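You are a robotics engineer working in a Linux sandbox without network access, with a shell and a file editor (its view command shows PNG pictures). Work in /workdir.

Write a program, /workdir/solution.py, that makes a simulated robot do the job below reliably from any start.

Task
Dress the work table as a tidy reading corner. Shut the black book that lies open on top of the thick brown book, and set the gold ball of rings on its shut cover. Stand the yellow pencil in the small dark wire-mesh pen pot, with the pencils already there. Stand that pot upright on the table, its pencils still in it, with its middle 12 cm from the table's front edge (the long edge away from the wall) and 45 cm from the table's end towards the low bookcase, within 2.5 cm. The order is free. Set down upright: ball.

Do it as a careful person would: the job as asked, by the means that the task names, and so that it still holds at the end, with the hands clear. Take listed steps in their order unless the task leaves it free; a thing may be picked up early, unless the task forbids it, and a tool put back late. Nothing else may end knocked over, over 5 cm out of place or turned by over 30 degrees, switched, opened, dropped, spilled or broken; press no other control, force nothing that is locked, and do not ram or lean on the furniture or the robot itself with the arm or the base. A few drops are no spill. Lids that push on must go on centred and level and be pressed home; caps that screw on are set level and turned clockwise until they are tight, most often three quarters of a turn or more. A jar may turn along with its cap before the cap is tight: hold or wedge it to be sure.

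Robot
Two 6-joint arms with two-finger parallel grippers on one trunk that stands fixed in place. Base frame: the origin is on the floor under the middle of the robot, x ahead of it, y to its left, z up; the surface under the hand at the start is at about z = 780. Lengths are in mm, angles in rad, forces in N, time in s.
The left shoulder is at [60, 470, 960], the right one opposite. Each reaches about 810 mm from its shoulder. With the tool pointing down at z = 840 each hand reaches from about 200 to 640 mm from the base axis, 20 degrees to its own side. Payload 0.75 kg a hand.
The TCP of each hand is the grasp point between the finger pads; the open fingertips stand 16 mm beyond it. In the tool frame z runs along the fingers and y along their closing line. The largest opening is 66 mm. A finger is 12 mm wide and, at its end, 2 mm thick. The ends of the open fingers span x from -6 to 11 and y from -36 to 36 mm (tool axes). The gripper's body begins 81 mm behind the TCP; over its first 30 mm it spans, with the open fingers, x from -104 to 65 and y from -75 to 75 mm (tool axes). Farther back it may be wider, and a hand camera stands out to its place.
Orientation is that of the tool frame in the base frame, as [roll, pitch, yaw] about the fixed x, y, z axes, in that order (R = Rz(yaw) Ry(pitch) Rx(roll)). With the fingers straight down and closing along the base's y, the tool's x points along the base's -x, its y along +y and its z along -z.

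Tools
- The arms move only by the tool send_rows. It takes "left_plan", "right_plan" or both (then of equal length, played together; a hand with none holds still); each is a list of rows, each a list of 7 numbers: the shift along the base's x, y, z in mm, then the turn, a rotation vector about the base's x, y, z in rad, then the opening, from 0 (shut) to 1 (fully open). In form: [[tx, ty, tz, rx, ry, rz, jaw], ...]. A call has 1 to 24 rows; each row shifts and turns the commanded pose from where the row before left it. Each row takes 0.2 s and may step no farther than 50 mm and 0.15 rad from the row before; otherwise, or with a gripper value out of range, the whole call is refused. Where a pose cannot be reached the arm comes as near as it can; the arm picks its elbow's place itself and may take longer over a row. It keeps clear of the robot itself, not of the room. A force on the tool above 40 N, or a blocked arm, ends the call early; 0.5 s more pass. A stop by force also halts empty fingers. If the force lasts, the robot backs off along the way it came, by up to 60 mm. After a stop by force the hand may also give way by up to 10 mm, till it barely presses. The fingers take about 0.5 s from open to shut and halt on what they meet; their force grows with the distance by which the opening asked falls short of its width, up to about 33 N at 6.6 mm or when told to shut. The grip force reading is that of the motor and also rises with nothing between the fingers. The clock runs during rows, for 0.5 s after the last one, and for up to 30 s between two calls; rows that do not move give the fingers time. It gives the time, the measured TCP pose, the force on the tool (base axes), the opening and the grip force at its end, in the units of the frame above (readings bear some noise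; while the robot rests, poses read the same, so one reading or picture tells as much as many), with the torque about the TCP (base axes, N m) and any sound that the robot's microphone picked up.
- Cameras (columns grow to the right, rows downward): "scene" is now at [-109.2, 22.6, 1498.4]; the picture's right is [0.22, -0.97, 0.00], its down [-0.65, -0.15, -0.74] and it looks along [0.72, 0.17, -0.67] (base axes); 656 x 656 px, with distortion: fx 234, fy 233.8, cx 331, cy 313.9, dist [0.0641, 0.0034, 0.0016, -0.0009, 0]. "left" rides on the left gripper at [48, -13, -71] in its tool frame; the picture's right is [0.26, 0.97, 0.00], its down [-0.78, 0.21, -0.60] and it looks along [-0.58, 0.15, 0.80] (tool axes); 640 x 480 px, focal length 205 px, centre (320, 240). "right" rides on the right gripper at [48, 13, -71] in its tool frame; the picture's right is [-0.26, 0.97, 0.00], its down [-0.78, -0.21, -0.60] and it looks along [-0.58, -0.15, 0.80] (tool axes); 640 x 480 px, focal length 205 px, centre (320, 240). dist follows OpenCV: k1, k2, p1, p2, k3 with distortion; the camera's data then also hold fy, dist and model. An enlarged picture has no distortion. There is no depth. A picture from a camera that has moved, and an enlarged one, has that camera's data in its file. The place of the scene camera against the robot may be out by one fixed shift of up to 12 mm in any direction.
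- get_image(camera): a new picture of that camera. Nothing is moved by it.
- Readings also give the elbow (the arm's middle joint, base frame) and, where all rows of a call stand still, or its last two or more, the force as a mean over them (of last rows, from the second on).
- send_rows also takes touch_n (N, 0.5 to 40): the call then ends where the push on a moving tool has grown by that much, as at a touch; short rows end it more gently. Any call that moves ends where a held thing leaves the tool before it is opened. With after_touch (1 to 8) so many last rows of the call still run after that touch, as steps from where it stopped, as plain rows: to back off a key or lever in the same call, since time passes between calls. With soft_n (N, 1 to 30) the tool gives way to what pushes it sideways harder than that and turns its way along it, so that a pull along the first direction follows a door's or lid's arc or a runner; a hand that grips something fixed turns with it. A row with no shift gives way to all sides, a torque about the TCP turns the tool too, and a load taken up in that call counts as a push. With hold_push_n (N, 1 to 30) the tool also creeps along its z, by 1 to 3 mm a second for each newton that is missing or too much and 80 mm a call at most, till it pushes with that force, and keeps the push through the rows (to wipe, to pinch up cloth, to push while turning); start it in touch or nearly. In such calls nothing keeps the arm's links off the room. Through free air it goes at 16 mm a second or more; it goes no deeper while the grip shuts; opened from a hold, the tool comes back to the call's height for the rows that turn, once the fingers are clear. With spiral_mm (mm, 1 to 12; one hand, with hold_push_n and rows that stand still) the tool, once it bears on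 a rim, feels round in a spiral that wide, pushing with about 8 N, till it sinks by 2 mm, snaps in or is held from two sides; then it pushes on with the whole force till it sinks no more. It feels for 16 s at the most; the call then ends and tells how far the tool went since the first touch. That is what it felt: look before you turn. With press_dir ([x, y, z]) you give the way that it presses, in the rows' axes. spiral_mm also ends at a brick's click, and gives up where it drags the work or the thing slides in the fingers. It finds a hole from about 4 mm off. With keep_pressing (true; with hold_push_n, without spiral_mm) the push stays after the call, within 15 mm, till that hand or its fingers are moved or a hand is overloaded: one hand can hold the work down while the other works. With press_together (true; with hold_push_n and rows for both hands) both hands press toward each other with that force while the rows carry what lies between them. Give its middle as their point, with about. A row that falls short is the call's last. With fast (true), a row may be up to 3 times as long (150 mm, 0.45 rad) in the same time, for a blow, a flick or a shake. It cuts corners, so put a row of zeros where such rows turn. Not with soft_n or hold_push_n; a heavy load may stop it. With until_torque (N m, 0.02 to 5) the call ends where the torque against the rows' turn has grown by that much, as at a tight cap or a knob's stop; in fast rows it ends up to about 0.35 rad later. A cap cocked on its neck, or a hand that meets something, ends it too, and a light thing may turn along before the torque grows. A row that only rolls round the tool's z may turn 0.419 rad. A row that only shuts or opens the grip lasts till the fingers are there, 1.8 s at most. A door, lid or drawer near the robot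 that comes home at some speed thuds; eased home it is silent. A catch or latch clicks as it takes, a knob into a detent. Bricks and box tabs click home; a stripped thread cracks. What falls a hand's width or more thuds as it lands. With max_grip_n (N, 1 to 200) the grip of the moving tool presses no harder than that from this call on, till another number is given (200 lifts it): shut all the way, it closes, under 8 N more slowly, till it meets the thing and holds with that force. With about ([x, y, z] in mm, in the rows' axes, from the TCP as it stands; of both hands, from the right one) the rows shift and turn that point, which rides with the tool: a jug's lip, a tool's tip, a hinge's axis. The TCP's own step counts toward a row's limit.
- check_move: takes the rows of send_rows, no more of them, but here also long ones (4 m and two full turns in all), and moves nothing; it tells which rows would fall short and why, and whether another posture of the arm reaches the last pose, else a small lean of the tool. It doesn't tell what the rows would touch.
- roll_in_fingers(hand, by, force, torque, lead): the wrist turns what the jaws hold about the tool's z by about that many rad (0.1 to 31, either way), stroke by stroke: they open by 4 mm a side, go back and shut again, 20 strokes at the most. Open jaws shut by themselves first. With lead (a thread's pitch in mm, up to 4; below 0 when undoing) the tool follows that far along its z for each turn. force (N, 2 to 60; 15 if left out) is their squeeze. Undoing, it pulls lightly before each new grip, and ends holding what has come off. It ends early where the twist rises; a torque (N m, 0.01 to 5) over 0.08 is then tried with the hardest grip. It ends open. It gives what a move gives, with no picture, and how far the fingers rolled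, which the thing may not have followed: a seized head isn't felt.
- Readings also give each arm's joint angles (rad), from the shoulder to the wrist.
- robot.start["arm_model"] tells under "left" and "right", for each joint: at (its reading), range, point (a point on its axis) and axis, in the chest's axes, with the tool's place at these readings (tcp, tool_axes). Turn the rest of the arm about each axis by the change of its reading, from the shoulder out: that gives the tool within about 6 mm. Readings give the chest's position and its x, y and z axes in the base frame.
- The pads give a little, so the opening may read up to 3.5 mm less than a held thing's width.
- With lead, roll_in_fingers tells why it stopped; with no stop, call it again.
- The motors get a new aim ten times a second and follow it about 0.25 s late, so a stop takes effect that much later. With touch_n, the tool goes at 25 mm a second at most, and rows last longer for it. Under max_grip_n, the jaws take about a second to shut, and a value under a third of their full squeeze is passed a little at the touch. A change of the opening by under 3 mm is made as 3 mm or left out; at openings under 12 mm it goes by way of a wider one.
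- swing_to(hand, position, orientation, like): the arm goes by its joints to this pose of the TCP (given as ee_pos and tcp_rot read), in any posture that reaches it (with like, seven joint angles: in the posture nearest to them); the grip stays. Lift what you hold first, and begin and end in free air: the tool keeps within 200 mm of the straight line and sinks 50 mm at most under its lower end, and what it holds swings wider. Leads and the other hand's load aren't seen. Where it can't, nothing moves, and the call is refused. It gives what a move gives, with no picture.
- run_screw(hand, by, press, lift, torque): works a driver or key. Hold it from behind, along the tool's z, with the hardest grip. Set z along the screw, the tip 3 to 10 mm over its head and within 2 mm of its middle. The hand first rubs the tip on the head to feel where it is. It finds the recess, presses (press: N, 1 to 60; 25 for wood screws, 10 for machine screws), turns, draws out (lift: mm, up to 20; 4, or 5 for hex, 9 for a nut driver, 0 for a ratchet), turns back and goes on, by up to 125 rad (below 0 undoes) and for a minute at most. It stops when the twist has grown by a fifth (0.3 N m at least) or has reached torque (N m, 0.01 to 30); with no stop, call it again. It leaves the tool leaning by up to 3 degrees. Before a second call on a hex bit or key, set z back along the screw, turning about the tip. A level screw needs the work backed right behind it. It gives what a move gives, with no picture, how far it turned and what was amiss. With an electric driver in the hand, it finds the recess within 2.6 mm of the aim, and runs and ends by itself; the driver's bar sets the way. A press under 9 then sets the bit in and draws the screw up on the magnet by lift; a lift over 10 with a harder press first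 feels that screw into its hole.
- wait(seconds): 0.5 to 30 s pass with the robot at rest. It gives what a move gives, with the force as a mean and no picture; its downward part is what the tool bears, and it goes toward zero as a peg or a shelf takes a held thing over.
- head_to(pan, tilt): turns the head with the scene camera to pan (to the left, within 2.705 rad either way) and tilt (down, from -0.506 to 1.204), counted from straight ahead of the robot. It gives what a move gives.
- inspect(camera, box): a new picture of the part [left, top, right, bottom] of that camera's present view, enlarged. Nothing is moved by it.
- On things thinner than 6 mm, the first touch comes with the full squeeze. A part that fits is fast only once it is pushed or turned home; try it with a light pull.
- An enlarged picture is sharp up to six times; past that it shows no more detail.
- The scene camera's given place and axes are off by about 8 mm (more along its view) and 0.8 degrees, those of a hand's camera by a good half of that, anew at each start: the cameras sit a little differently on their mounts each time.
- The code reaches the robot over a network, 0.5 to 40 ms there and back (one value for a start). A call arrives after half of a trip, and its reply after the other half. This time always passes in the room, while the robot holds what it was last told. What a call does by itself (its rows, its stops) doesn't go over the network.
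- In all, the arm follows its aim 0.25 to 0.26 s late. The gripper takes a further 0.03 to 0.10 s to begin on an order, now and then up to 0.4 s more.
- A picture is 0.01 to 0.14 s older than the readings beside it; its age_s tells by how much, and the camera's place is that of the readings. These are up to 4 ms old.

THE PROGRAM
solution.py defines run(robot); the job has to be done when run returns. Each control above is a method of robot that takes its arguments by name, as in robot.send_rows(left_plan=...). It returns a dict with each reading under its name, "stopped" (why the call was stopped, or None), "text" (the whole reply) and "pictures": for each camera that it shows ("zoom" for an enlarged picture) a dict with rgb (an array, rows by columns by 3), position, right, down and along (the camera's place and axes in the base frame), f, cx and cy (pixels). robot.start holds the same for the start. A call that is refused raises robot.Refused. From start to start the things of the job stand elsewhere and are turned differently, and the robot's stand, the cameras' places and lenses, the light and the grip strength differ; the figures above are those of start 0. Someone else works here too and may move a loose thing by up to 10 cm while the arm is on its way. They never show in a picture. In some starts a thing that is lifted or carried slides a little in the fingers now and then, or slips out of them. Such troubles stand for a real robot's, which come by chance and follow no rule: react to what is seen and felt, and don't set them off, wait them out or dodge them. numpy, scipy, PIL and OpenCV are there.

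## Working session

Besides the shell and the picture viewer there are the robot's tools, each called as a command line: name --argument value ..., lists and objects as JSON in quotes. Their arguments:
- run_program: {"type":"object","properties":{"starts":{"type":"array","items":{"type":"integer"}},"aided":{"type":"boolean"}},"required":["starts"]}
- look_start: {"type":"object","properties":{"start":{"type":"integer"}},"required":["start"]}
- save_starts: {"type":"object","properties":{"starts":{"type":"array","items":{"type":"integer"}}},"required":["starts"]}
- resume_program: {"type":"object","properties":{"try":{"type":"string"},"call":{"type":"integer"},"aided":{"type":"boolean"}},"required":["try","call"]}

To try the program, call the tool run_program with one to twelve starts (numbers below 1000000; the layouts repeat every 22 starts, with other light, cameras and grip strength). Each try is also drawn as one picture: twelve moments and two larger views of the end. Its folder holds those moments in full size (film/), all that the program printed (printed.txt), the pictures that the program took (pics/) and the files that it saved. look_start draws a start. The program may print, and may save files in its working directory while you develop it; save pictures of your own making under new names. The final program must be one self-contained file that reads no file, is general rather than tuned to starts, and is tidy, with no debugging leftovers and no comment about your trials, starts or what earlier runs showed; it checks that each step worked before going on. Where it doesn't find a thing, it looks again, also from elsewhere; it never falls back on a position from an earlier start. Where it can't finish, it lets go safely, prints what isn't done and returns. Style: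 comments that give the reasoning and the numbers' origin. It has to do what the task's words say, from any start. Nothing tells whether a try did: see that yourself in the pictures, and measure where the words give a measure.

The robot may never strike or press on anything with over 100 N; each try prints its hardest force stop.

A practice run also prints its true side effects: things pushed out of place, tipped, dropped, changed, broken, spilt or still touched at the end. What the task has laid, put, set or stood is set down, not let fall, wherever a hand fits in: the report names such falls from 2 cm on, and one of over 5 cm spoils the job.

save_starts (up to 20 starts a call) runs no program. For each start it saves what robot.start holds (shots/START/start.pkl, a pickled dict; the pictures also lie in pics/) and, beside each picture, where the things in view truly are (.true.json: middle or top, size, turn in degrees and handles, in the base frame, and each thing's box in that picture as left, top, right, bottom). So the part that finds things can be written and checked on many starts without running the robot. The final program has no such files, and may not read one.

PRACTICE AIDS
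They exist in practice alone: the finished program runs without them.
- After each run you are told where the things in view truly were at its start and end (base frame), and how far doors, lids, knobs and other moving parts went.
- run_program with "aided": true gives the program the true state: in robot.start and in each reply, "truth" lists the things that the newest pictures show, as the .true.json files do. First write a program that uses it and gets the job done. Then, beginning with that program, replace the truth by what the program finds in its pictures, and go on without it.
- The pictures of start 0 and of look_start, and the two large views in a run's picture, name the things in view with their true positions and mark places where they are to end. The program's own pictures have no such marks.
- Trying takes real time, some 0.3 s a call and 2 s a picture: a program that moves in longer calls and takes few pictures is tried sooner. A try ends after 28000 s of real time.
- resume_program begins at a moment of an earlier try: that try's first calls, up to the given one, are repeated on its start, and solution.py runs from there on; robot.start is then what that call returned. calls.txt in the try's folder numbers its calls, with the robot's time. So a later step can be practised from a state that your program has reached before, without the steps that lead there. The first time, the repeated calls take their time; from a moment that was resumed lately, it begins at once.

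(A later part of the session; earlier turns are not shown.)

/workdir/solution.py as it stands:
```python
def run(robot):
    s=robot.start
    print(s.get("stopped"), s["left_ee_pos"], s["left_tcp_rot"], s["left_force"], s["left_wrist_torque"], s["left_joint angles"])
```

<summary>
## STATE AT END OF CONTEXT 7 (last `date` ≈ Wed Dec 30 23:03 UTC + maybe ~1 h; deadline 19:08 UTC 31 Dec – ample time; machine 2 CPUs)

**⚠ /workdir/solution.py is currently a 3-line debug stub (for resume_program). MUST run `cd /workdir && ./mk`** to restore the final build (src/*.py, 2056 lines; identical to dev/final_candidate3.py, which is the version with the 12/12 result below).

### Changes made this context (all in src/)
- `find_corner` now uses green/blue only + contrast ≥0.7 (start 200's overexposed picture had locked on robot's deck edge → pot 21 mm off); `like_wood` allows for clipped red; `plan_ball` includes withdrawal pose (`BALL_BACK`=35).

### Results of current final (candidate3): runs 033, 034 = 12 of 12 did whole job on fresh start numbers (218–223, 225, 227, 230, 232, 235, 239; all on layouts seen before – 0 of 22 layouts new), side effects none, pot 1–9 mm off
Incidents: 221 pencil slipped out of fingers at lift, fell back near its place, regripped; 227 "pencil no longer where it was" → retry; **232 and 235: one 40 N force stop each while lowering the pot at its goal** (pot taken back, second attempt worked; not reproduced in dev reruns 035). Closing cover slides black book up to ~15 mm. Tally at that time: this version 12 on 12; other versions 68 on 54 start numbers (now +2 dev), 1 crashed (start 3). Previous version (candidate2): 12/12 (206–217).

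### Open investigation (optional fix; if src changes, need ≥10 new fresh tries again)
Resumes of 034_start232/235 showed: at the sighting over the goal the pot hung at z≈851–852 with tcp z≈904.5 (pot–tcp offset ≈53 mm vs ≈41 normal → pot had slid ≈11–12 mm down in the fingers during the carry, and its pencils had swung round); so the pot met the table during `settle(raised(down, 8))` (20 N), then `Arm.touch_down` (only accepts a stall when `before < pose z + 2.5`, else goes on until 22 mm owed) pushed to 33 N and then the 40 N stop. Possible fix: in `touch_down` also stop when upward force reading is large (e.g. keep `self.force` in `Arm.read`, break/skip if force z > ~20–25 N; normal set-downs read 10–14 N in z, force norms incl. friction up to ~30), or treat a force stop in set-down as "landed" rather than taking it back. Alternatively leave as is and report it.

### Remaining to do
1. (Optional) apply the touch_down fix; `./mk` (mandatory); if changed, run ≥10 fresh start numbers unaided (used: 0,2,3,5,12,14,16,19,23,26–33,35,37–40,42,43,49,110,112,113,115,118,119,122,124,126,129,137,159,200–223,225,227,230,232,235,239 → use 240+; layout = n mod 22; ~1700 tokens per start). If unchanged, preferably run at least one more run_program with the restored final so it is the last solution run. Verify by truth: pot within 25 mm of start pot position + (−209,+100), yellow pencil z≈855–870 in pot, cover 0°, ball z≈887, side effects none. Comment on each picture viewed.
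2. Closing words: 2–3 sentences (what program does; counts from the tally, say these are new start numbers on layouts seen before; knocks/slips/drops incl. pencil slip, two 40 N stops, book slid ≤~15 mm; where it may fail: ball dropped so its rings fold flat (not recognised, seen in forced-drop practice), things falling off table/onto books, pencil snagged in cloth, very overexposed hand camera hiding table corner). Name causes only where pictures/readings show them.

```bash
cd /workdir && ./mk && wc -l solution.py && cmp solution.py dev/final_candidate3.py && cat src/30_arm.py
```

```text
ok 2056 lines
2056 solution.py


# ---------------------------------------------------------------- the arms

# All hand poses below are those of the "tip": the point midway between the fingers' ends, with
# the tool's axes. The ends span x from -6 to 11 and stand 16 beyond the TCP.
TIP = np.array([2.5, 0.0, 16.0])
WIDEST = 66.0
# One finger's outline as its camera sees it, from the back over the end to the pad's far edge:
# (x, distance behind the pad, z), triangulated from pictures at several openings.
FINGER_OUTLINE = np.array([[[9.35, 8.9, -20], [5, 1.4, 0]], [[5, 0, 0], [-5, 0, 0]], [[-5, 0, 0], [-9, 0, -28]]])
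REAL_JOINTS = [0, 1, 3, 4, 5, 6]  # the third of the seven that are listed never moves
LEVER = np.array([1, 1, 1, 200, 200, 200.0])  # weighs turns against shifts by the hand's length


class Chain:
    """The kinematics of one arm, for single postures or arrays of them."""

    def __init__(self, start, side):
        model = start["arm_model"][side]
        chest = np.array(start["chest position"])
        self.zero = np.array(model["at"])[REAL_JOINTS]
        self.range = np.array(model["range"])[REAL_JOINTS]
        self.points = np.array(model["point"])[REAL_JOINTS] + chest
        self.lines = unit(np.array(model["axis"])[REAL_JOINTS])
        self.axes = Rotation.from_matrix(np.array(model["tool_axes"]).T).as_matrix()
        self.tip = np.array(model["tcp"]) + chest + self.axes @ TIP
        self.shoulder = self.points[1]

    def forward(self, q):
        """The tip's place and axes, and the Jacobian."""
        spin, shift = np.broadcast_to(np.eye(3), q.shape[:-1] + (3, 3)), np.zeros(q.shape[:-1] + (3,))
        lines, points = [], []
        for joint, (line, point) in enumerate(zip(self.lines, self.points)):
            lines.append(spin @ line)
            points.append(spin @ point + shift)
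            spin = spin @ turn((q[..., joint, None] - self.zero[joint]) * line)
            shift = points[-1] - spin @ point
        place = spin @ self.tip + shift
        lines, points = np.stack(lines, -2), np.stack(points, -2)
        jacobian = np.concatenate([np.cross(lines, place[..., None, :] - points), lines], -1)
        return place, spin @ self.axes, np.swapaxes(jacobian, -1, -2)

    def inverse(self, place, axes, q):
        """The posture next to q that gives this pose, and how far it stays off."""
        q = np.array(np.broadcast_to(q, place.shape[:-1] + (6,)))
        for _ in range(40):
            at, frame, jacobian = self.forward(q)
            error = np.concatenate([place - at, turn_vector(axes @ np.swapaxes(frame, -1, -2))], -1) * LEVER
            if abs(error).max() < 0.02:
                break
            weighted = np.swapaxes(jacobian, -1, -2) * LEVER
            damped = weighted @ np.swapaxes(weighted, -1, -2) + 25 * np.eye(6)
            step = np.linalg.solve(damped, weighted @ error[..., None])[..., 0]
            q += step / np.maximum(1, abs(step).max(-1, keepdims=True) / 0.4)
        return q, norm(error)

    def posture(self, place, axes):
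        """The elbow-up posture with the wrist bent down that gives this pose, and how far it stays off."""
        pan = self.lines[0, 2]
        out = place - 200 * axes[..., 2] - self.shoulder
        bearing = np.arctan2(out[..., 1], out[..., 0])
        roll = np.arctan2(-axes[..., 1, 0], -axes[..., 0, 0]) - bearing
        roll = (roll + np.pi) % (2 * np.pi) - np.pi
        one = np.ones_like(bearing)
        guess = np.stack([pan * bearing, 0 * one, 1.4 * one, 0 * one, 1.3 * one, -pan * roll], -1)
        q, miss = self.inverse(place, axes, guess)
        q[..., 5] = (q[..., 5] + np.pi) % (2 * np.pi) - np.pi
        return q, miss

    def slack(self, q, miss):
        """How far a posture is from any joint's end, a stretched elbow or a straight wrist."""
        ends = np.minimum(q - self.range[:, 0], self.range[:, 1] - q).min(-1)
        return np.where(miss < 0.5, np.minimum(ends, np.minimum(q[..., 2] - 0.45, q[..., 4] - 0.15)), -1.0)


class Arm:
    """Moves one hand to true poses. What the readings get wrong is modelled as an offset of each
    joint and a shift of the whole arm, which every sighting of the table brings up to date."""

    def __init__(self, robot, side):
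        self.robot, self.side = robot, side
        self.chain = Chain(robot.start, side)
        self.forget()
        self.opening = WIDEST
        self.read(robot.start)
        self.play, self.lead = np.zeros(6), np.zeros(6)
        self.q_sighted = self.q
        self.approaches = []  # the poses from which it has gone for a thing
        self.trail = []  # the postures that it has passed since it last took hold of a thing
        camera = View(robot.start["pictures"][side])
        self.told_mount = (camera.place - self.told[0]) @ self.told[1], self.told[1].T @ camera.axes
        self.mount, self.wood = self.told_mount, None

    def forget(self):
        """Takes the readings as they come: some degrees and about a centimetre out."""
        self.error, self.doubt = np.zeros(9), np.diag([0.04] * 6 + [12.0] * 3) ** 2

    def read(self, reply):
        axes = Rotation.from_euler("xyz", reply[self.side + "_tcp_rot"]).as_matrix()
        self.told = np.array(reply[self.side + "_ee_pos"]) + axes @ TIP, axes
        # The pose is given with more digits than the joint angles.
        self.q = self.chain.inverse(*self.told, np.array(reply[self.side + "_joint angles"])[REAL_JOINTS])[0]
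        self.width = reply[self.side + "_gripper_width"]

    def true_pose(self, q, error):
        place, axes, _ = self.chain.forward(q + error[:6])
        return place + error[6:], axes

    @property
    def pose(self):
        return self.true_pose(self.q, self.error)

    def posture(self, place, axes):
        """Joint readings for true poses, and their slack (negative if out of reach)."""
        q, miss = self.chain.posture(place - self.error[6:], axes)
        q = q - self.error[:6]
        return q, self.chain.slack(q, miss)

    def posture_near(self, pose, q):
        q, miss = self.chain.inverse(pose[0] - self.error[6:], pose[1], q + self.error[:6])
        q = q - self.error[:6]
        if miss > 1 or np.any(q < self.chain.range[:, 0]) or np.any(q > self.chain.range[:, 1]):
            raise Failed(f"the {self.side} arm can't reach {pose[0].round()}")
        return q

    # ---- moving

    def send(self, aims, pace=30.0):
        """Plays rows from each aim, a pose as the arm itself reckons it, to the next: `pace` mm
        and 1/250 of that in rad to a row at most."""
        poses = subdivided(aims, pace)
        rows = [[*map(float, (b[0] - b[1] @ TIP) - (a[0] - a[1] @ TIP)), *map(float, turn_vector(b[1] @ a[1].T)),
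                 float(self.opening / WIDEST)] for a, b in zip(poses, poses[1:])]
        for first in range(0, len(rows), 24):
            reply = self.robot.send_rows(**{self.side + "_plan": rows[first:first + 24]})
            self.read(reply)
            if reply["stopped"]:
                self.lead = np.zeros(6)
                raise Failed(f"the {self.side} arm was stopped: {reply['stopped']}")

    def drive(self, postures, pace):
        """Goes through postures. Friction keeps each joint behind its aim, so a joint that turns
        back has its aim sent across first."""
        aims = [self.chain.forward(self.q + self.lead)[:2]]
        for last, q in zip([self.q, *postures], postures):
            self.lead = np.clip(self.lead + self.play * (q - last) / 0.003, -self.play / 2, self.play / 2)
            aims.append(self.chain.forward(q + self.lead)[:2])
        self.send(aims, pace)
        self.trail += list(postures)

    def follow(self, poses, pace=20.0):
        """Goes straight from one true pose to the next."""
        postures = [self.q]
        for pose in subdivided([self.pose, *poses], 0.9 * pace)[1:]:
            postures.append(self.posture_near(pose, postures[-1]))
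        self.drive(postures[1:], pace)

    def swing(self, pose, pace=30.0):
        """Goes by the joints to a true pose; both ends are high above the things."""
        q, slack = self.posture(*pose)
        if slack < 0:
            raise Failed(f"the {self.side} arm can't reach {pose[0].round()}")
        postures = np.linspace(self.q, q, int(abs(q - self.q).max() / 0.1) + 2)
        places, axes, _ = self.chain.forward(postures)
        # A path by the joints sags in the middle; keep it at least as high as its lower end.
        places[:, 2] = np.maximum(places[:, 2], places[[0, -1], 2].min())
        self.drive(self.chain.inverse(places, axes, postures)[0][1:], pace)

    def settle(self, pose, within=1.5, tries=8):
        """Corrects till the tip is within so many mm, and the hand as many degrees, of a pose."""
        weights = np.array([1, 1, 1, 57, 57, 57.0])
        owed = np.zeros(3)
        for _ in range(tries):
            place, axes, jacobian = self.chain.forward(self.q + self.error[:6])
            missing = np.concatenate([pose[0] - place - self.error[6:], turn_vector(pose[1] @ axes.T)]) * weights
            if max(norm(missing[:3]), norm(missing[3:])) < within:
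                return True
            if norm(owed) > 15:
                break  # more than friction is in the way
            jacobian = jacobian * weights[:, None]
            cost = np.full(6, 10.0)
            for _ in range(2):
                step = np.linalg.solve(jacobian.T @ jacobian + np.diag(cost ** 2), jacobian.T @ missing)
                # Small amounts are left to the joints that needn't turn back for them.
                cost = np.where((step * self.lead < 0) & (abs(step) < self.play / 4), 6000 * self.play, cost)
            before, turning = self.q, step * self.lead < 0
            self.drive([before + step], 12.0)
            short = before + step - self.q
            owed += jacobian[:3] @ short
            # A joint that stuck has not crossed its play yet; one that ran on has less than thought.
            stuck = (short * step > 0.7 * step * step) & (abs(step) > 0.0015)
            self.lead -= stuck * np.sign(step) * self.play / 8
            self.play = np.maximum(self.play + turning * np.minimum(short * np.sign(step) + 0.001, 0), 0.002)
            self.lead = np.clip(self.lead, -self.play / 2, self.play / 2)
        return False

    def touch_down(self, pose):
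        """Goes down to a pose at which it expects to meet something, and on till it stalls."""
        owed = np.zeros(6)
        for _ in range(5):
            before = self.pose[0][2]
            target = np.append(pose[0][:2], min(pose[0][2] - 1, before - 2.5)), pose[1]
            self.follow([target], 3.0)
            owed += self.posture_near(target, self.q) - self.q
            # Higher up, a stall is more likely a joint's friction.
            stalled = before - self.pose[0][2] < 1 and before < pose[0][2] + 2.5
            # The arm gives 0.8 N a millimetre, so an aim 22 beyond it is well past any friction.
            if stalled or norm(self.chain.forward(self.q + owed)[0] - self.told[0]) > 22:
                break
        # The joints are springs. With each aim back in the middle of its play, friction holds
        # the hand still when the fingers open or shut.
        self.send([self.chain.forward(q)[:2] for q in (self.q + self.lead + owed, self.q)])
        self.lead = np.zeros(6)

    def grip(self):
        """Shuts the fingers. Empty, they read 0; the thinnest thing, the pot's wall, reads 2 or more."""
        self.open_to(0.0)
        self.trail = [self.q]
        if not self.holds:
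            raise Failed("the fingers shut on nothing")

    @property
    def holds(self):
        return self.opening == 0 and self.width > 1

    def take_back(self):
        """Carries what it holds back the way it came, and sets it down where it took it."""
        start = self.true_pose(self.trail[0], self.error)
        aloft = [q for q in self.trail[::-1] if self.true_pose(q, self.error)[0][2] > start[0][2] + 6]
        self.drive(aloft or [self.q], 12.0)
        self.touch_down(start)

    def rest(self, rows=2):
        self.send([self.told] * (rows + 1))

    def open_to(self, opening):
        self.opening = opening
        self.rest(3)

    def feel_play(self):
        """Rocks all joints to and fro, in free air, to measure their play."""
        rock = np.array([1, -1, 1, 1, 1, 1]) * 0.07
        self.play, self.lead = np.zeros(6), np.zeros(6)
        self.drive([self.q + rock], 20.0)
        before = self.q
        self.drive([self.q - rock], 20.0)
        # It varies with the load, and too little does less harm than too much.
        self.play = 0.7 * np.clip(abs(rock) - abs(self.q - before), 0.003, 0.05)
        self.lead = -np.sign(rock) * self.play / 2

    # ---- seeing

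    def posture_of(self, view):
        """The joint readings at which a picture was taken, from the camera pose that came with it."""
        axes = view.axes @ self.told_mount[1].T
        return self.chain.inverse(view.place - axes @ self.told_mount[0], axes, self.q)[0]

    def put_camera(self, view, q, error):
        place, axes = self.true_pose(q, error)
        view.place, view.axes, view.wood = place + axes @ self.mount[0], axes @ self.mount[1], self.wood
        return view

    def enlarged(self, middle, half):
        """The part of the camera's view within `half` pixels up and down from a pixel."""
        half = np.array([half * 4 / 3, half])
        middle = np.clip(middle, half, [640, 480] - half)
        box = [int(v) for v in (*(middle - half), *(middle + half))]
        return View(self.robot.inspect(camera=self.side, box=box)["pictures"]["zoom"])

    def zoom(self, point, radius):
        """An enlarged picture, with its true pose, of all within `radius` of a point."""
        whole = self.put_camera(View(self.robot.start["pictures"][self.side]), self.q, self.error)
        depth = max((point - whole.place) @ whole.axes[:, 2], 30.0)
        view = self.enlarged(whole.project(point), min(whole.f * radius / depth, 240))
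        return self.put_camera(view, self.posture_of(view), self.error)

    def sight(self, table):
        """Finds the hand's true pose from the grain. Gives the view, and the matches in it."""
        self.rest()
        view = View(self.robot.get_image(camera=self.side)["pictures"][self.side])
        q = self.posture_of(view)
        if self.wood is None:
            self.wood = wood_tone(view)
        # Play in the joints changes the error by some tenths of a degree after any move, and
        # their sag by about a degree for each rad travelled.
        drift = 0.006 + 0.015 * abs(q - self.q_sighted).max()
        doubt = self.doubt + np.diag([drift] * 6 + [0.5] * 3) ** 2
        spread = np.linalg.cholesky(doubt)
        # The patches tolerate about 4 degrees of twist; the first sighting may be off by 10.
        for twist in (0.0, 0.08, -0.08, 0.16, -0.16):
            self.put_camera(view, q, self.error)
            view.axes = yaw(twist) @ view.axes
            try:
                for reach in (55, 10, 4):
                    pixels, points = table.match(view, reach)

                    def misfit(x):
                        self.put_camera(view, q, self.error + spread @ x)
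                        return np.concatenate([(view.on_plane(pixels) - points)[:, :2].ravel() / 0.7, x])

                    fit = least_squares(misfit, np.zeros(9), loss="soft_l1")
                    residue = misfit(fit.x)[:-9]
            except Failed:
                continue
            if np.median(abs(residue)) < 1.5 and norm(fit.x) < 20:
                self.error = self.error + spread @ fit.x
                self.doubt = spread @ np.linalg.inv(fit.jac.T @ fit.jac + 0.1 * np.eye(9)) @ spread.T
                self.q_sighted = q
                return view, pixels, points
        raise Failed(f"the {self.side} hand can't find itself over the table")

    def find_fingers(self):
        """Measures where the camera sits relative to the fingers, from their outlines at two
        openings: the mount is out by up to 10 mm, more than the fine grips allow."""
        shots = []
        for opening in (36.0, WIDEST):
            self.open_to(opening)
            view = self.enlarged([320, 220], 90)
            view.place, view.axes = self.told_mount
            sides = np.repeat([-1, 1], 30)[:, None]
            points, directions = outline_points(np.concatenate(
                [FINGER_OUTLINE * [1, s, 1] + [0, s * self.width / 2, 0] for s in (-1, 1)]), 10)
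            outward = view.across(points, directions)[1] * sides
            # The fingers are darker than all but few things behind them.
            shots.append((view, points, outward, np.minimum(view.rgb.max(-1), 140)))
        shifts = lattice(*[np.arange(-18, 18.1, 1.0)] * 3)
        score = sum(rise(blur(light, 3))(view.project(points - shifts[:, None]), 4 * outward).mean(1)
                    for view, points, outward, light in shots)
        x = np.concatenate([shifts[score.argmax()], np.zeros(3)])

        def pixels_of(x, view, points):
            view.place, view.axes = self.told_mount[0] + x[:3], turn(x[3:]) @ self.told_mount[1]
            return view.project(points)

        for reach in (8, 3):
            edges = [snap(rise(blur(light, 0.8)), pixels_of(x, view, points), outward, reach)
                     for view, points, outward, light in shots]

            def misfit(x):
                parts = [((pixels_of(x, view, points) - found) * outward).sum(1)[strength > 8]
                         for (view, points, outward, _), (found, strength) in zip(shots, edges)]
                return np.concatenate(parts + [x[3:] / 0.003])  # its turn is within half a degree

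            fit = least_squares(misfit, x, loss="soft_l1", x_scale=[1, 1, 1, 0.01, 0.01, 0.01])
            x = fit.x
        if np.sum(abs(fit.fun[:-3]) < 2) < 75:
            raise Failed(f"the {self.side} hand's fingers can't be made out")
        self.mount = self.told_mount[0] + x[:3], turn(x[3:]) @ self.told_mount[1]
```

```bash
cd /workdir && cat src/60_job.py
```

```text
# ---------------------------------------------------------------- the job

ABOVE_ALL = 975.0  # 25 over the highest thing in the way, a pencil in the pot
FROM_FRONT, FROM_END = 120.0, 450.0  # where the pot is to stand


def raised(pose, height):
    return pose[0] + height * UP, pose[1]


def backed(pose, distance):
    return pose[0] - distance * pose[1][:, 2], pose[1]


class Job:
    def __init__(self, robot):
        self.robot, self.failures = robot, (Failed, robot.Refused)
        self.arms = [Arm(robot, side) for side in ("left", "right")]
        self.away = set(self.arms)  # the arms that aren't parked
        self.head = self.sweep = self.table = self.goal = None
        self.book = self.last_book = self.pot = self.pencil = self.ball = self.ball_middle = None
        # The pot goes first, since it may stand in the way of the hand that shuts the book.
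        self.steps = {"stand the pot in its place": (self.pot_placed, self.move_pot),
                      "shut the black book": (self.book_shut, self.shut_book),
                      "stand the yellow pencil in the pot": (self.pencil_stood, self.stand_pencil),
                      "set the ball on the book": (self.ball_set, self.set_ball)}
        self.undone = list(self.steps)

    # ---- getting about

    def swing(self, arm, pose, pace=30.0):
        self.away.add(arm)
        arm.swing(pose, pace)

    def park(self, arm):
        """Out of the head's view of the things, and tilted to see the table's front edge."""
        if arm in self.away:
            arm.follow([self.overhead(arm, arm.pose)])
            arm.swing((np.array([290.0, np.sign(arm.chain.shoulder[1]) * 500, 1100]), turn([0, 0.3, 0]) @ TOOL_DOWN))
            self.away.remove(arm)

    def look_out(self, arm):
        """Brings a hand high over its half of the things."""
        self.swing(arm, (np.array([400.0, np.sign(arm.chain.shoulder[1]) * 250 - 50, 1060]), TOOL_DOWN))

    def overhead(self, arm, pose):
        """A pose lifted till the whole hand is above all things, and drawn in as far as the reach asks."""
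        place, axes = pose
        lowest = place[2] + (hand_points(WIDEST) @ axes.T)[:, 2].min()
        inward = unit((arm.chain.shoulder - place) * [1, 1, 0])
        places = place + max(ABOVE_ALL - lowest, 0) * UP + np.outer(np.arange(0, 200, 10), inward)
        slack = arm.posture(places, np.tile(axes, (len(places), 1, 1)))[1]
        return places[np.argmax(slack > 0.05)], axes

    def sight(self, arm):
        """Where too little wood is in view, a sighting from a posture near by still holds."""
        try:
            arm.sight(self.table)
        except Failed:
            if abs(arm.q - arm.q_sighted).max() > 0.6:
                raise

    def go_to(self, arm, pose):
        """Comes down on a pose from above. A large move spoils the arm's calibration, so it
        sights the table before it goes down, and again when it is there."""
        arm.approaches.append(pose)
        self.swing(arm, self.overhead(arm, pose))
        self.sight(arm)
        arm.follow([pose])
        self.sight(arm)
        # Friction and a fresh sighting account for up to 2 cm.
        if norm(arm.pose[0] - pose[0]) > 35:
            raise Failed(f"the {arm.side} hand didn't get to {pose[0].round()}")

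    def recover(self):
        """After a failure: each hand takes back what it holds, lets go, draws back and parks."""
        for arm in [arm for arm in self.arms if arm in self.away]:
            with suppress(*self.failures):
                arm.rest()  # fingers that have just lost a thing are still closing
                if arm.holds:
                    arm.take_back()
            with suppress(*self.failures):
                arm.open_to(max(arm.opening, BALL_OPENING))
                if arm.pose[0][2] < ABOVE_ALL:
                    arm.follow([backed(arm.pose, 40)], 8)
            with suppress(*self.failures):
                self.park(arm)

    # ---- looking

    def from_around(self, arm, look):
        """Gives look() from where the hand is, or else from one of some places near by."""
        place, axes = arm.pose
        for shift in ([-30, 90, 20], [40, -90, 40], [-50, 0, 70]):
            with suppress(Failed):
                return look()
            self.swing(arm, (place + shift, axes))
        return look()

    def draw_map(self):
        for arm in self.arms:
            self.park(arm)
        self.sweep = self.head.sweep()
        self.table = GrainMap(self.sweep)

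    def calibrate(self):
        """Makes the cameras, the fingers and the map agree, and finds where the pot belongs."""
        self.head = Head(self.robot)
        self.draw_map()
        sightings = []
        for arm in self.arms:
            self.look_out(arm)
            self.from_around(arm, arm.find_fingers)
            arm.feel_play()
            sightings.append(self.from_around(arm, lambda: arm.sight(self.table)))
            self.park(arm)
            with suppress(Failed):
                sightings.append(arm.sight(self.table))
        self.head.level(sightings)
        # The book is the largest thing of known size, and so gives the map its scale.
        with suppress(Failed):
            guesses = guess_open_book([self.head.posed(view) for view in self.sweep])
            self.head.rescale(fit_open_book(self.head.zoom(guesses[0].hinge, 210), guesses)[1])
        self.table = GrainMap([self.head.posed(view) for view in self.sweep])
        for arm in self.arms:
            arm.forget()
            self.from_around(arm, lambda: arm.sight(self.table))
        # The low bookcase stands on the left, and the left hand parks over that corner.
        left = self.arms[0]
        corner, to_wall, to_end = self.from_around(left, lambda: find_corner(left.sight(self.table)[0]))
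        self.goal = corner + FROM_FRONT * to_wall - FROM_END * to_end

    def seek(self, find, *known):
        """Gives find(views, zoom, *known) for the head, or else for a hand that looks down from
        high up; None if the thing is not to be seen."""
        with suppress(Failed):
            return find(self.sweep, self.head.zoom, *known)
        for arm in self.arms:
            self.look_out(arm)
            arm.open_to(WIDEST)
            try:
                return find([arm.sight(self.table)[0]], arm.zoom, *known)
            except Failed:
                continue
            finally:
                self.park(arm)
        return None

    def survey(self):
        """Finds all things afresh, and what is still to do."""
        self.draw_map()
        self.book = self.seek(find_book, self.last_book)
        self.last_book = self.book or self.last_book
        self.ball, self.ball_middle = None, self.seek(self.spot_ball)
        self.pot = self.seek(find_pot)
        self.pencil = self.pot and self.seek(find_pencil, self.pot)
        if self.pencil_stood():
            self.pot.pencils = np.concatenate([self.pot.pencils, [self.pencil.ends]])
        self.undone = [name for name, (done, _) in self.steps.items() if not done()]

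    def spot_ball(self, views, _):
        """Roughly where the ball is, on the shut book or else on the table."""
        if self.book_shut():
            with suppress(Failed):
                middle = spot_ball(views, Book.TOP + Ball.STANDS)
                if self.book.distance(middle - (Ball.STANDS + 1) * UP) < 2:
                    return middle
        return spot_ball(views, TABLE_Z + Ball.STANDS)

    def look_at_ball(self):
        """The ball's whole pose, from the head and the nearer hand; views are added till it is sure."""
        middle = self.ball_middle
        arm = min(self.arms, key=lambda arm: norm(arm.chain.shoulder - middle))
        views, bearing = [self.head.zoom(middle, 70)], azimuth(middle - arm.chain.shoulder)
        arm.open_to(WIDEST)
        for swerve in (-0.6, 0.6, 0.0):
            pose = middle + 147 * UP - 20 * heading(bearing + swerve), yaw(bearing + swerve) @ TOOL_DOWN
            self.swing(arm, self.overhead(arm, pose))
            self.sight(arm)
            views.append(arm.zoom(middle, 68))
            for guess in (middle, centre_ball(views, middle)):
                ball, _, share = find_ball(views, guess)
                if share > 0.68:
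                    return ball
        raise Failed("the ball's rings can't be made out")

    def ball_at_hand(self, arm, ball):
        """The ball as the hand sees it from near by. If held, it may have slid or swung in the pinch."""
        view, (place, axes) = arm.zoom(ball.middle, 62), arm.pose
        for finger in finger_points(arm.width, [0, 60]):
            view.hide(place + finger @ axes.T)
        return refit_ball(view, ball, arm.pose, (8, 0, 6, 0.5) if arm.holds else (10, 10, 10, 0))

    def distances(self, *but):
        """The distance functions of the things that a hand has to keep clear of."""
        found = [thing.distance for thing in (self.book, self.pot) if thing and thing not in but]
        if self.ball_middle is not None and self.ball not in but:
            found.append(lambda points: norm(points - self.ball_middle) - 50)
        return found

    # ---- the steps, each with the test that it is done

    def pot_placed(self):
        # Half of the 25 allowed; the rest is for the errors of the map and the table's corner.
        return self.pot is not None and norm(self.pot.foot - self.goal) < 12

    def expect_pot(self):
        """A last look by the head, since someone may have moved the pot while the arm was on its way."""
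        value, foot = pot_near(self.head.zoom(self.pot.foot + 70 * UP, 120), self.pot.foot)
        if value < 0.15 or norm(foot - self.pot.foot) > 8:
            raise Failed("the pot is no longer where it was")

    def move_pot(self):
        if self.pot is None:
            raise Failed("the pen pot is not to be found")
        if self.pencil and not self.pencil.stands and line_distance(self.goal, *self.pencil.ends) < 50:
            raise Failed("the yellow pencil lies where the pot belongs")
        plan = plan_pot(self.arms, self.pot, self.goal, self.distances(self.pot))
        arm, (above, hold, lifted, over, down, off) = plan.arm, plan.poses
        arm.open_to(POT_OPENING)
        self.go_to(arm, above)
        shift = spot_pot([arm.zoom(self.pot.foot + 50 * UP, 110)]) - self.pot.foot
        if norm(shift) > 8:
            raise Failed("the pot is no longer where it was")
        hold, lifted = (hold[0] + shift, hold[1]), (lifted[0] + shift, lifted[1])
        arm.follow([raised(hold, 32)], 10)
        arm.settle(raised(hold, 32), 3.0, 4)
        arm.follow([hold], 8)
        arm.settle(hold, 2.5, 3)
        self.expect_pot()
        arm.grip()
        arm.follow([lifted], 6)
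        arm.settle(lifted, 4.0, 3)
        arm.follow([over], 12)
        self.sight(arm)
        arm.follow([raised(down, 8)], 5)
        arm.settle(raised(down, 8), 3.0, 3)
        arm.touch_down(down)
        arm.open_to(POT_OPENING)
        arm.follow([off], 8)

    def book_shut(self):
        return self.book is not None and self.book.angle == 0

    def shut_book(self):
        if self.book is None:
            raise Failed("the black book is not to be found")
        plan = plan_cover(self.arms, self.book, self.distances(self.book))
        arm, poses = plan.arm, plan.poses
        arm.open_to(FORK_ENTRY)
        self.go_to(arm, poses[0])
        arm.follow(poses[1:2], 10)
        arm.settle(poses[1], 2.0, 5)
        view, (place, axes) = self.head.zoom(self.book.hinge, 210), arm.pose
        view.hide(place + hand_points(FORK_ENTRY) @ axes.T)
        if norm(fit_open_book(view, [self.book])[0].cover_corners() - self.book.cover_corners()).max() > 8:
            raise Failed("the cover is no longer where it was")
        arm.follow(poses[2:3], 8)
        arm.open_to(FORK_OPENING)
        arm.follow(poses[3:10], 14)
        self.sight(arm)
        arm.follow(poses[10:12], 8)
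        arm.settle(poses[11], 2.5, 2)
        arm.follow(poses[12:13], 5)
        arm.follow(poses[13:], 10)

    def pencil_stood(self):
        return self.pencil is not None and self.pencil.stands

    def stand_pencil(self):
        if self.pencil is None:
            raise Failed("the yellow pencil or the pot is not to be found")
        arm = min(self.arms, key=lambda arm: norm(arm.chain.shoulder - self.pot.foot))
        plan = plan_pencil(arm, self.pencil, self.table, self.distances())
        arm.open_to(PENCIL_OPENING)
        self.go_to(arm, plan.poses[0])
        view = arm.zoom(self.pencil.middle, 110)
        pencil, score = refit_pencil(view, self.pencil, plan.poses[1][0], UP, [4, 10, 0.1])
        if score < 0.2:
            raise Failed("the pencil is no longer where it was")
        across = np.cross(UP, pencil.direction)
        shift = across * ((pencil.middle - plan.poses[1][0]) @ across)
        wide, narrow, tipped, drawn = [(place + shift, axes) for place, axes in plan.poses[1:]]
        arm.follow([raised(wide, 12)], 10)
        arm.settle(raised(wide, 12), 2.0, 5)
        arm.touch_down(wide)
        # A hand that is rolled stands on one finger, and gets lower as that one is drawn in.
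        arm.open_to(PENCIL_NARROW)
        arm.touch_down(narrow)
        arm.grip()
        pencil, held = Pencil(pencil.middle, plan.x[0] * pencil.direction), arm.pose
        over = plan_standing(arm, pencil, self.pot, self.distances(self.pot)).poses[0]
        if apart(narrow, drawn) > 1:
            arm.follow([tipped], 12)
            arm.follow([drawn], 1.1)  # 5 mm a second gives the cloth time to slip off
        arm.follow([raised(drawn, 50), self.overhead(arm, drawn)], 12)
        arm.swing(raised(over, 45), 20)
        self.sight(arm)
        # The fingers hide its lower end from the hand's camera, so the head looks.
        pencil, held = pencil.moved(held, arm.pose), arm.pose
        pencil, score = refit_pencil(self.head.zoom(pencil.middle, 130), pencil, held[0], held[1][:, 1], [30, 8, 0.5])
        if score < 0.15 or not arm.holds:
            raise Failed("the pencil is not in the fingers")
        over, inside, back = plan_standing(arm, pencil, self.pot, self.distances(self.pot)).poses
        arm.follow([over], 10)
        self.sight(arm)
        arm.settle(over, 1.5, 5)
        self.expect_pot()
        arm.follow([inside], 6)
        arm.open_to(PENCIL_OPENING)
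        arm.follow([back], 8)

    def ball_set(self):
        """Upright, and on the cover with 2 cm to spare."""
        if not self.book_shut() or self.ball_middle is None or self.ball_middle[2] < Book.TOP:
            return False
        with suppress(Failed):
            self.ball = self.ball or self.look_at_ball()
            off = abs((self.ball.middle - self.book.middle) @ np.transpose([self.book.out, self.book.side]))
            return self.ball.tilt < np.radians(6) and off[0] < 45 and off[1] < 85
        return False

    def set_ball(self):
        if self.ball_middle is None:
            raise Failed("the ball is not to be found")
        ball = self.ball = self.ball or self.look_at_ball()
        plan = plan_ball(self.arms, ball, self.book.middle, self.distances(ball))
        arm, (before, hold, *way, over, down, _) = plan.arm, plan.poses
        for other in set(self.arms) - {arm}:
            self.park(other)
        arm.open_to(BALL_OPENING)
        self.go_to(arm, before)
        # The fingers clear the band by only 5 a side; the second look is from just short of it.
        for pace in (8, 3):
            found = self.ball_at_hand(arm, ball)
            spin = found.axes @ ball.axes.T
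            hold, ball = (found.middle + spin @ (hold[0] - ball.middle), spin @ hold[1]), found
            if norm(backed(hold, 14)[0] - arm.pose[0]) > 3:
                arm.follow([backed(hold, 14)], pace)
            arm.settle(backed(hold, 14), 1.2)
        arm.follow([hold], 3)
        arm.settle(hold, 1.5, 3)
        arm.grip()
        held = arm.pose
        arm.follow(way, 10)
        self.sight(arm)
        arm.follow([raised(over, 5)], 10)
        # The ball tips over from a tilt of 5 degrees, so how it hangs is measured twice.
        for height in (14, 6):
            self.sight(arm)
            ball, held = self.ball_at_hand(arm, ball.moved(held, arm.pose)), arm.pose
            spin = shortest_turn(ball.up, UP)
            down = self.book.middle + Ball.STANDS * UP + spin @ (held[0] - ball.middle), spin @ held[1]
            arm.follow([raised(down, height)], 4)
            arm.settle(raised(down, height), 1.5, 5)
        arm.touch_down(down)
        # Barely open, the fingers steady it while it rocks.
        arm.open_to(14.0)
        arm.open_to(BALL_OPENING)
        arm.follow([backed(arm.pose, BALL_BACK)], 5)

    def work(self):
        """Does what a fresh look shows to be undone, till nothing is or the tries are used up."""
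        tries = dict.fromkeys(self.steps, 0)
        self.calibrate()
        while True:
            self.survey()
            # Each step gets three tries in a row and six in all: another may clear the way for it.
            ready = [name for name in self.undone
                     if tries[name] < 6 and (self.steps[name][1] != self.set_ball or self.book_shut())]
            if not ready:
                return
            name = min(ready, key=lambda name: tries[name] // 3)
            tries[name] += 1
            try:
                self.steps[name][1]()
            except self.failures as failure:
                print(f"Trying to {name}: {failure}.")
                self.recover()


def run(robot):
    job = Job(robot)
    try:
        job.work()
    except job.failures as failure:
        print(f"Giving up: {failure}.")
    finally:
        job.recover()
    print("Not done: " + "; ".join(job.undone) + "." if job.undone else "The reading corner is dressed.")
```

I have the final build back in place. Next I'm checking the force readings from the two set-downs that hit the 40 N stop, so I can fix that properly.

```bash
cd /workdir && ls runs | tail -30 && ls runs/034_start232 && sed -n 1,12p runs/034_start232/calls.txt | cut -c1-300 && cat dev/lib.py | head -80
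```

```text
031_start206
031_start207
031_start208
031_start209
031_start210
031_start211
032_start212
032_start213
032_start214
032_start215
032_start216
032_start217
033_start218
033_start219
033_start220
033_start221
033_start222
033_start223
034_start225
034_start227
034_start230
034_start232
034_start235
034_start239
035_start232
035_start235
036_start232
037_start232
038_start232
039_start235
calls.txt
film
film.png
pics
printed.txt
solution.py
1 1.1 s head_to
2 2.1 s wait
3 2.1 s get_image
4 2.9 s send_rows
5 8.2 s send_rows
6 9.1 s send_rows
7 9.8 s send_rows
8 13.6 s send_rows
9 13.6 s inspect
10 13.6 s inspect
11 13.6 s inspect
12 17.6 s send_rows
import glob,pickle,time,sys
for _f in sorted(glob.glob('/workdir/src/*.py')): exec(compile(open(_f).read(),_f,'exec'))
np.set_printoptions(precision=1,suppress=True,linewidth=190)
def load(d): return pickle.load(open(f'/workdir/runs/{d}/log.pkl','rb'))
def show(im,name='a'): cv2.imwrite(f'/workdir/pics/{name}.png',np.ascontiguousarray(im[...,::-1]) if im.ndim==3 else im)
def unplain(x):
    if isinstance(x,dict) and 'VIEW' in x:
        v=View.__new__(View); v.__dict__.update(x); v.free=np.ones(v.rgb.shape[:2],np.float32); return v
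    return {k:unplain(v) for k,v in x.items()} if isinstance(x,dict) else [unplain(v) for v in x] if isinstance(x,list) else x
def data(s): return unplain(pickle.load(open(sorted(glob.glob(f'/workdir/runs/*_start{s}/data.pkl'))[-1],'rb')))
def have(): return sorted({int(p.split('start')[1].split('/')[0]) for p in glob.glob('/workdir/runs/*/data.pkl')})
def grid(ims,n,w=None):
    h=ims[0].shape[0] if w is None else int(ims[0].shape[0]*w/ims[0].shape[1]); w=w or ims[0].shape[1]
    ims=[cv2.resize(i,(w,h),interpolation=cv2.INTER_AREA) for i in ims]; ims+=[ims[0]*0]*(-len(ims)%n)
    return np.vstack([np.hstack(ims[i:i+n]) for i in range(0,len(ims),n)])
def dots(v,P,col=(255,0,0),im=None,r=1):
    im=v.rgb.copy() if im is None else im
    for u in v.project(np.asarray(P,float).reshape(-1,3)):
        if abs(u).max()<5000: cv2.circle(im,(int(round(u[0])),int(round(u[1]))),r,col,-1)
    return im
import json
def truth(s):
    T={}
    for t in json.load(open(f'/workdir/shots/{s}/pics/000_scene.true.json'))['things']:
        if t['name']!='pencil' or t['tilt']<20: T[t['name']]=t
    return T
class Fake:
    def __init__(s,n): s.start=pickle.load(open(f'/workdir/shots/{n}/start.pkl','rb'))
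def world(s):
    T=truth(s); r=Fake(s); arms=[Arm(r,'left'),Arm(r,'right')]
    c=T['cover of marsh and meadowsweet']; book=Book([*c['pivot'][:2],azimuth(np.array(T['book']['centre'])-c['pivot']),np.radians(c['now'])])
    f=np.array(T['pen pot']['centre'])*[1,1,0]+780*UP
    pot=Pot(f,np.array([leaning(f,np.array(x)) for x in ([1.25,-1.7],[1.85,-1.92])]))
    goal=f+[-209,100,0]
    p=T['pencil']; pencil=Pencil(np.array(p['centre']),heading(np.radians(p['yaw'])))
    return arms,book,pot,pencil,np.array(T['ring ball ornament']['centre']),goal
def pics(d,a,b,n=5,w=320,name='a'):
    L=load(d); ims=[]
    for i,(c,k,r) in enumerate(L):
        if c in('get_image','inspect') and a<=i<b:
            im=cv2.resize(list(r['pictures'].values())[0]['rgb'],(w,w*3//4),interpolation=cv2.INTER_AREA); cv2.putText(im,str(i),(3,16),0,.6,(255,0,0),2); ims.append(im)
    show(grid(ims,n),name)
def calls(d,a,b):
    for i,(c,k,r) in enumerate(load(d)):
        if a<=i<b:
            if c=='send_rows':
                s='left' if 'left_plan' in k else 'right'; P=np.array(k[s+'_plan'])
                print(i,s[0],len(P),P[:,:3].sum(0),'->',np.array(r[s+'_ee_pos']),'F',np.array(r[s+'_force']).round(),'w',r[s+'_gripper_width'],r['stopped'] or '')
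            elif c!='note': print(i,c,k.get('camera',''))
class End(Exception): pass
class Replay:
    class Refused(Exception): pass
    def __init__(s,d): s.L=[x for x in load(d) if x[0]!='note']; s.start=s.L[0][2]; s.i=0
    def __getattr__(s,n):
        def f(**k):
            s.i+=1
            if s.i>=len(s.L) or s.L[s.i][0]!=n: raise End(f'{s.i} {n}')
            return s.L[s.i][2]
        return f
def woody(d):
    "gives the views of a data set their wood tones"
    vs=[]
    def walk(x):
        if isinstance(x,View): vs.append(x)
        elif isinstance(x,dict): [walk(v) for v in x.values()]
        elif isinstance(x,list): [walk(v) for v in x]
    walk(d); return vs
def sightings(d,stop=10**9):
    "(call, side, view with its told pose) of every whole hand picture"
    return [(i,k['camera'],r) for i,(c,k,r) in enumerate(load(d)) if c=='get_image' and k['camera']!='scene' and i<stop]
class Stub:
    "gives one logged reply for any call"
    class Refused(Exception): pass
    def __init__(s,r): s.r=r
    def __getattr__(s,n): return lambda **k: s.r
def calibrated(d):
    r=Replay(d); j=Job(r); j.calibrate(); return r,j
def walk_log(d,stop=10**9):
    "yields (index, kind, view, job) for each picture after the calibration; hand views have been sighted"
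    r,j=calibrated(d); L=r.L; sweep=[]; arms={a.side:a for a in j.arms}
```

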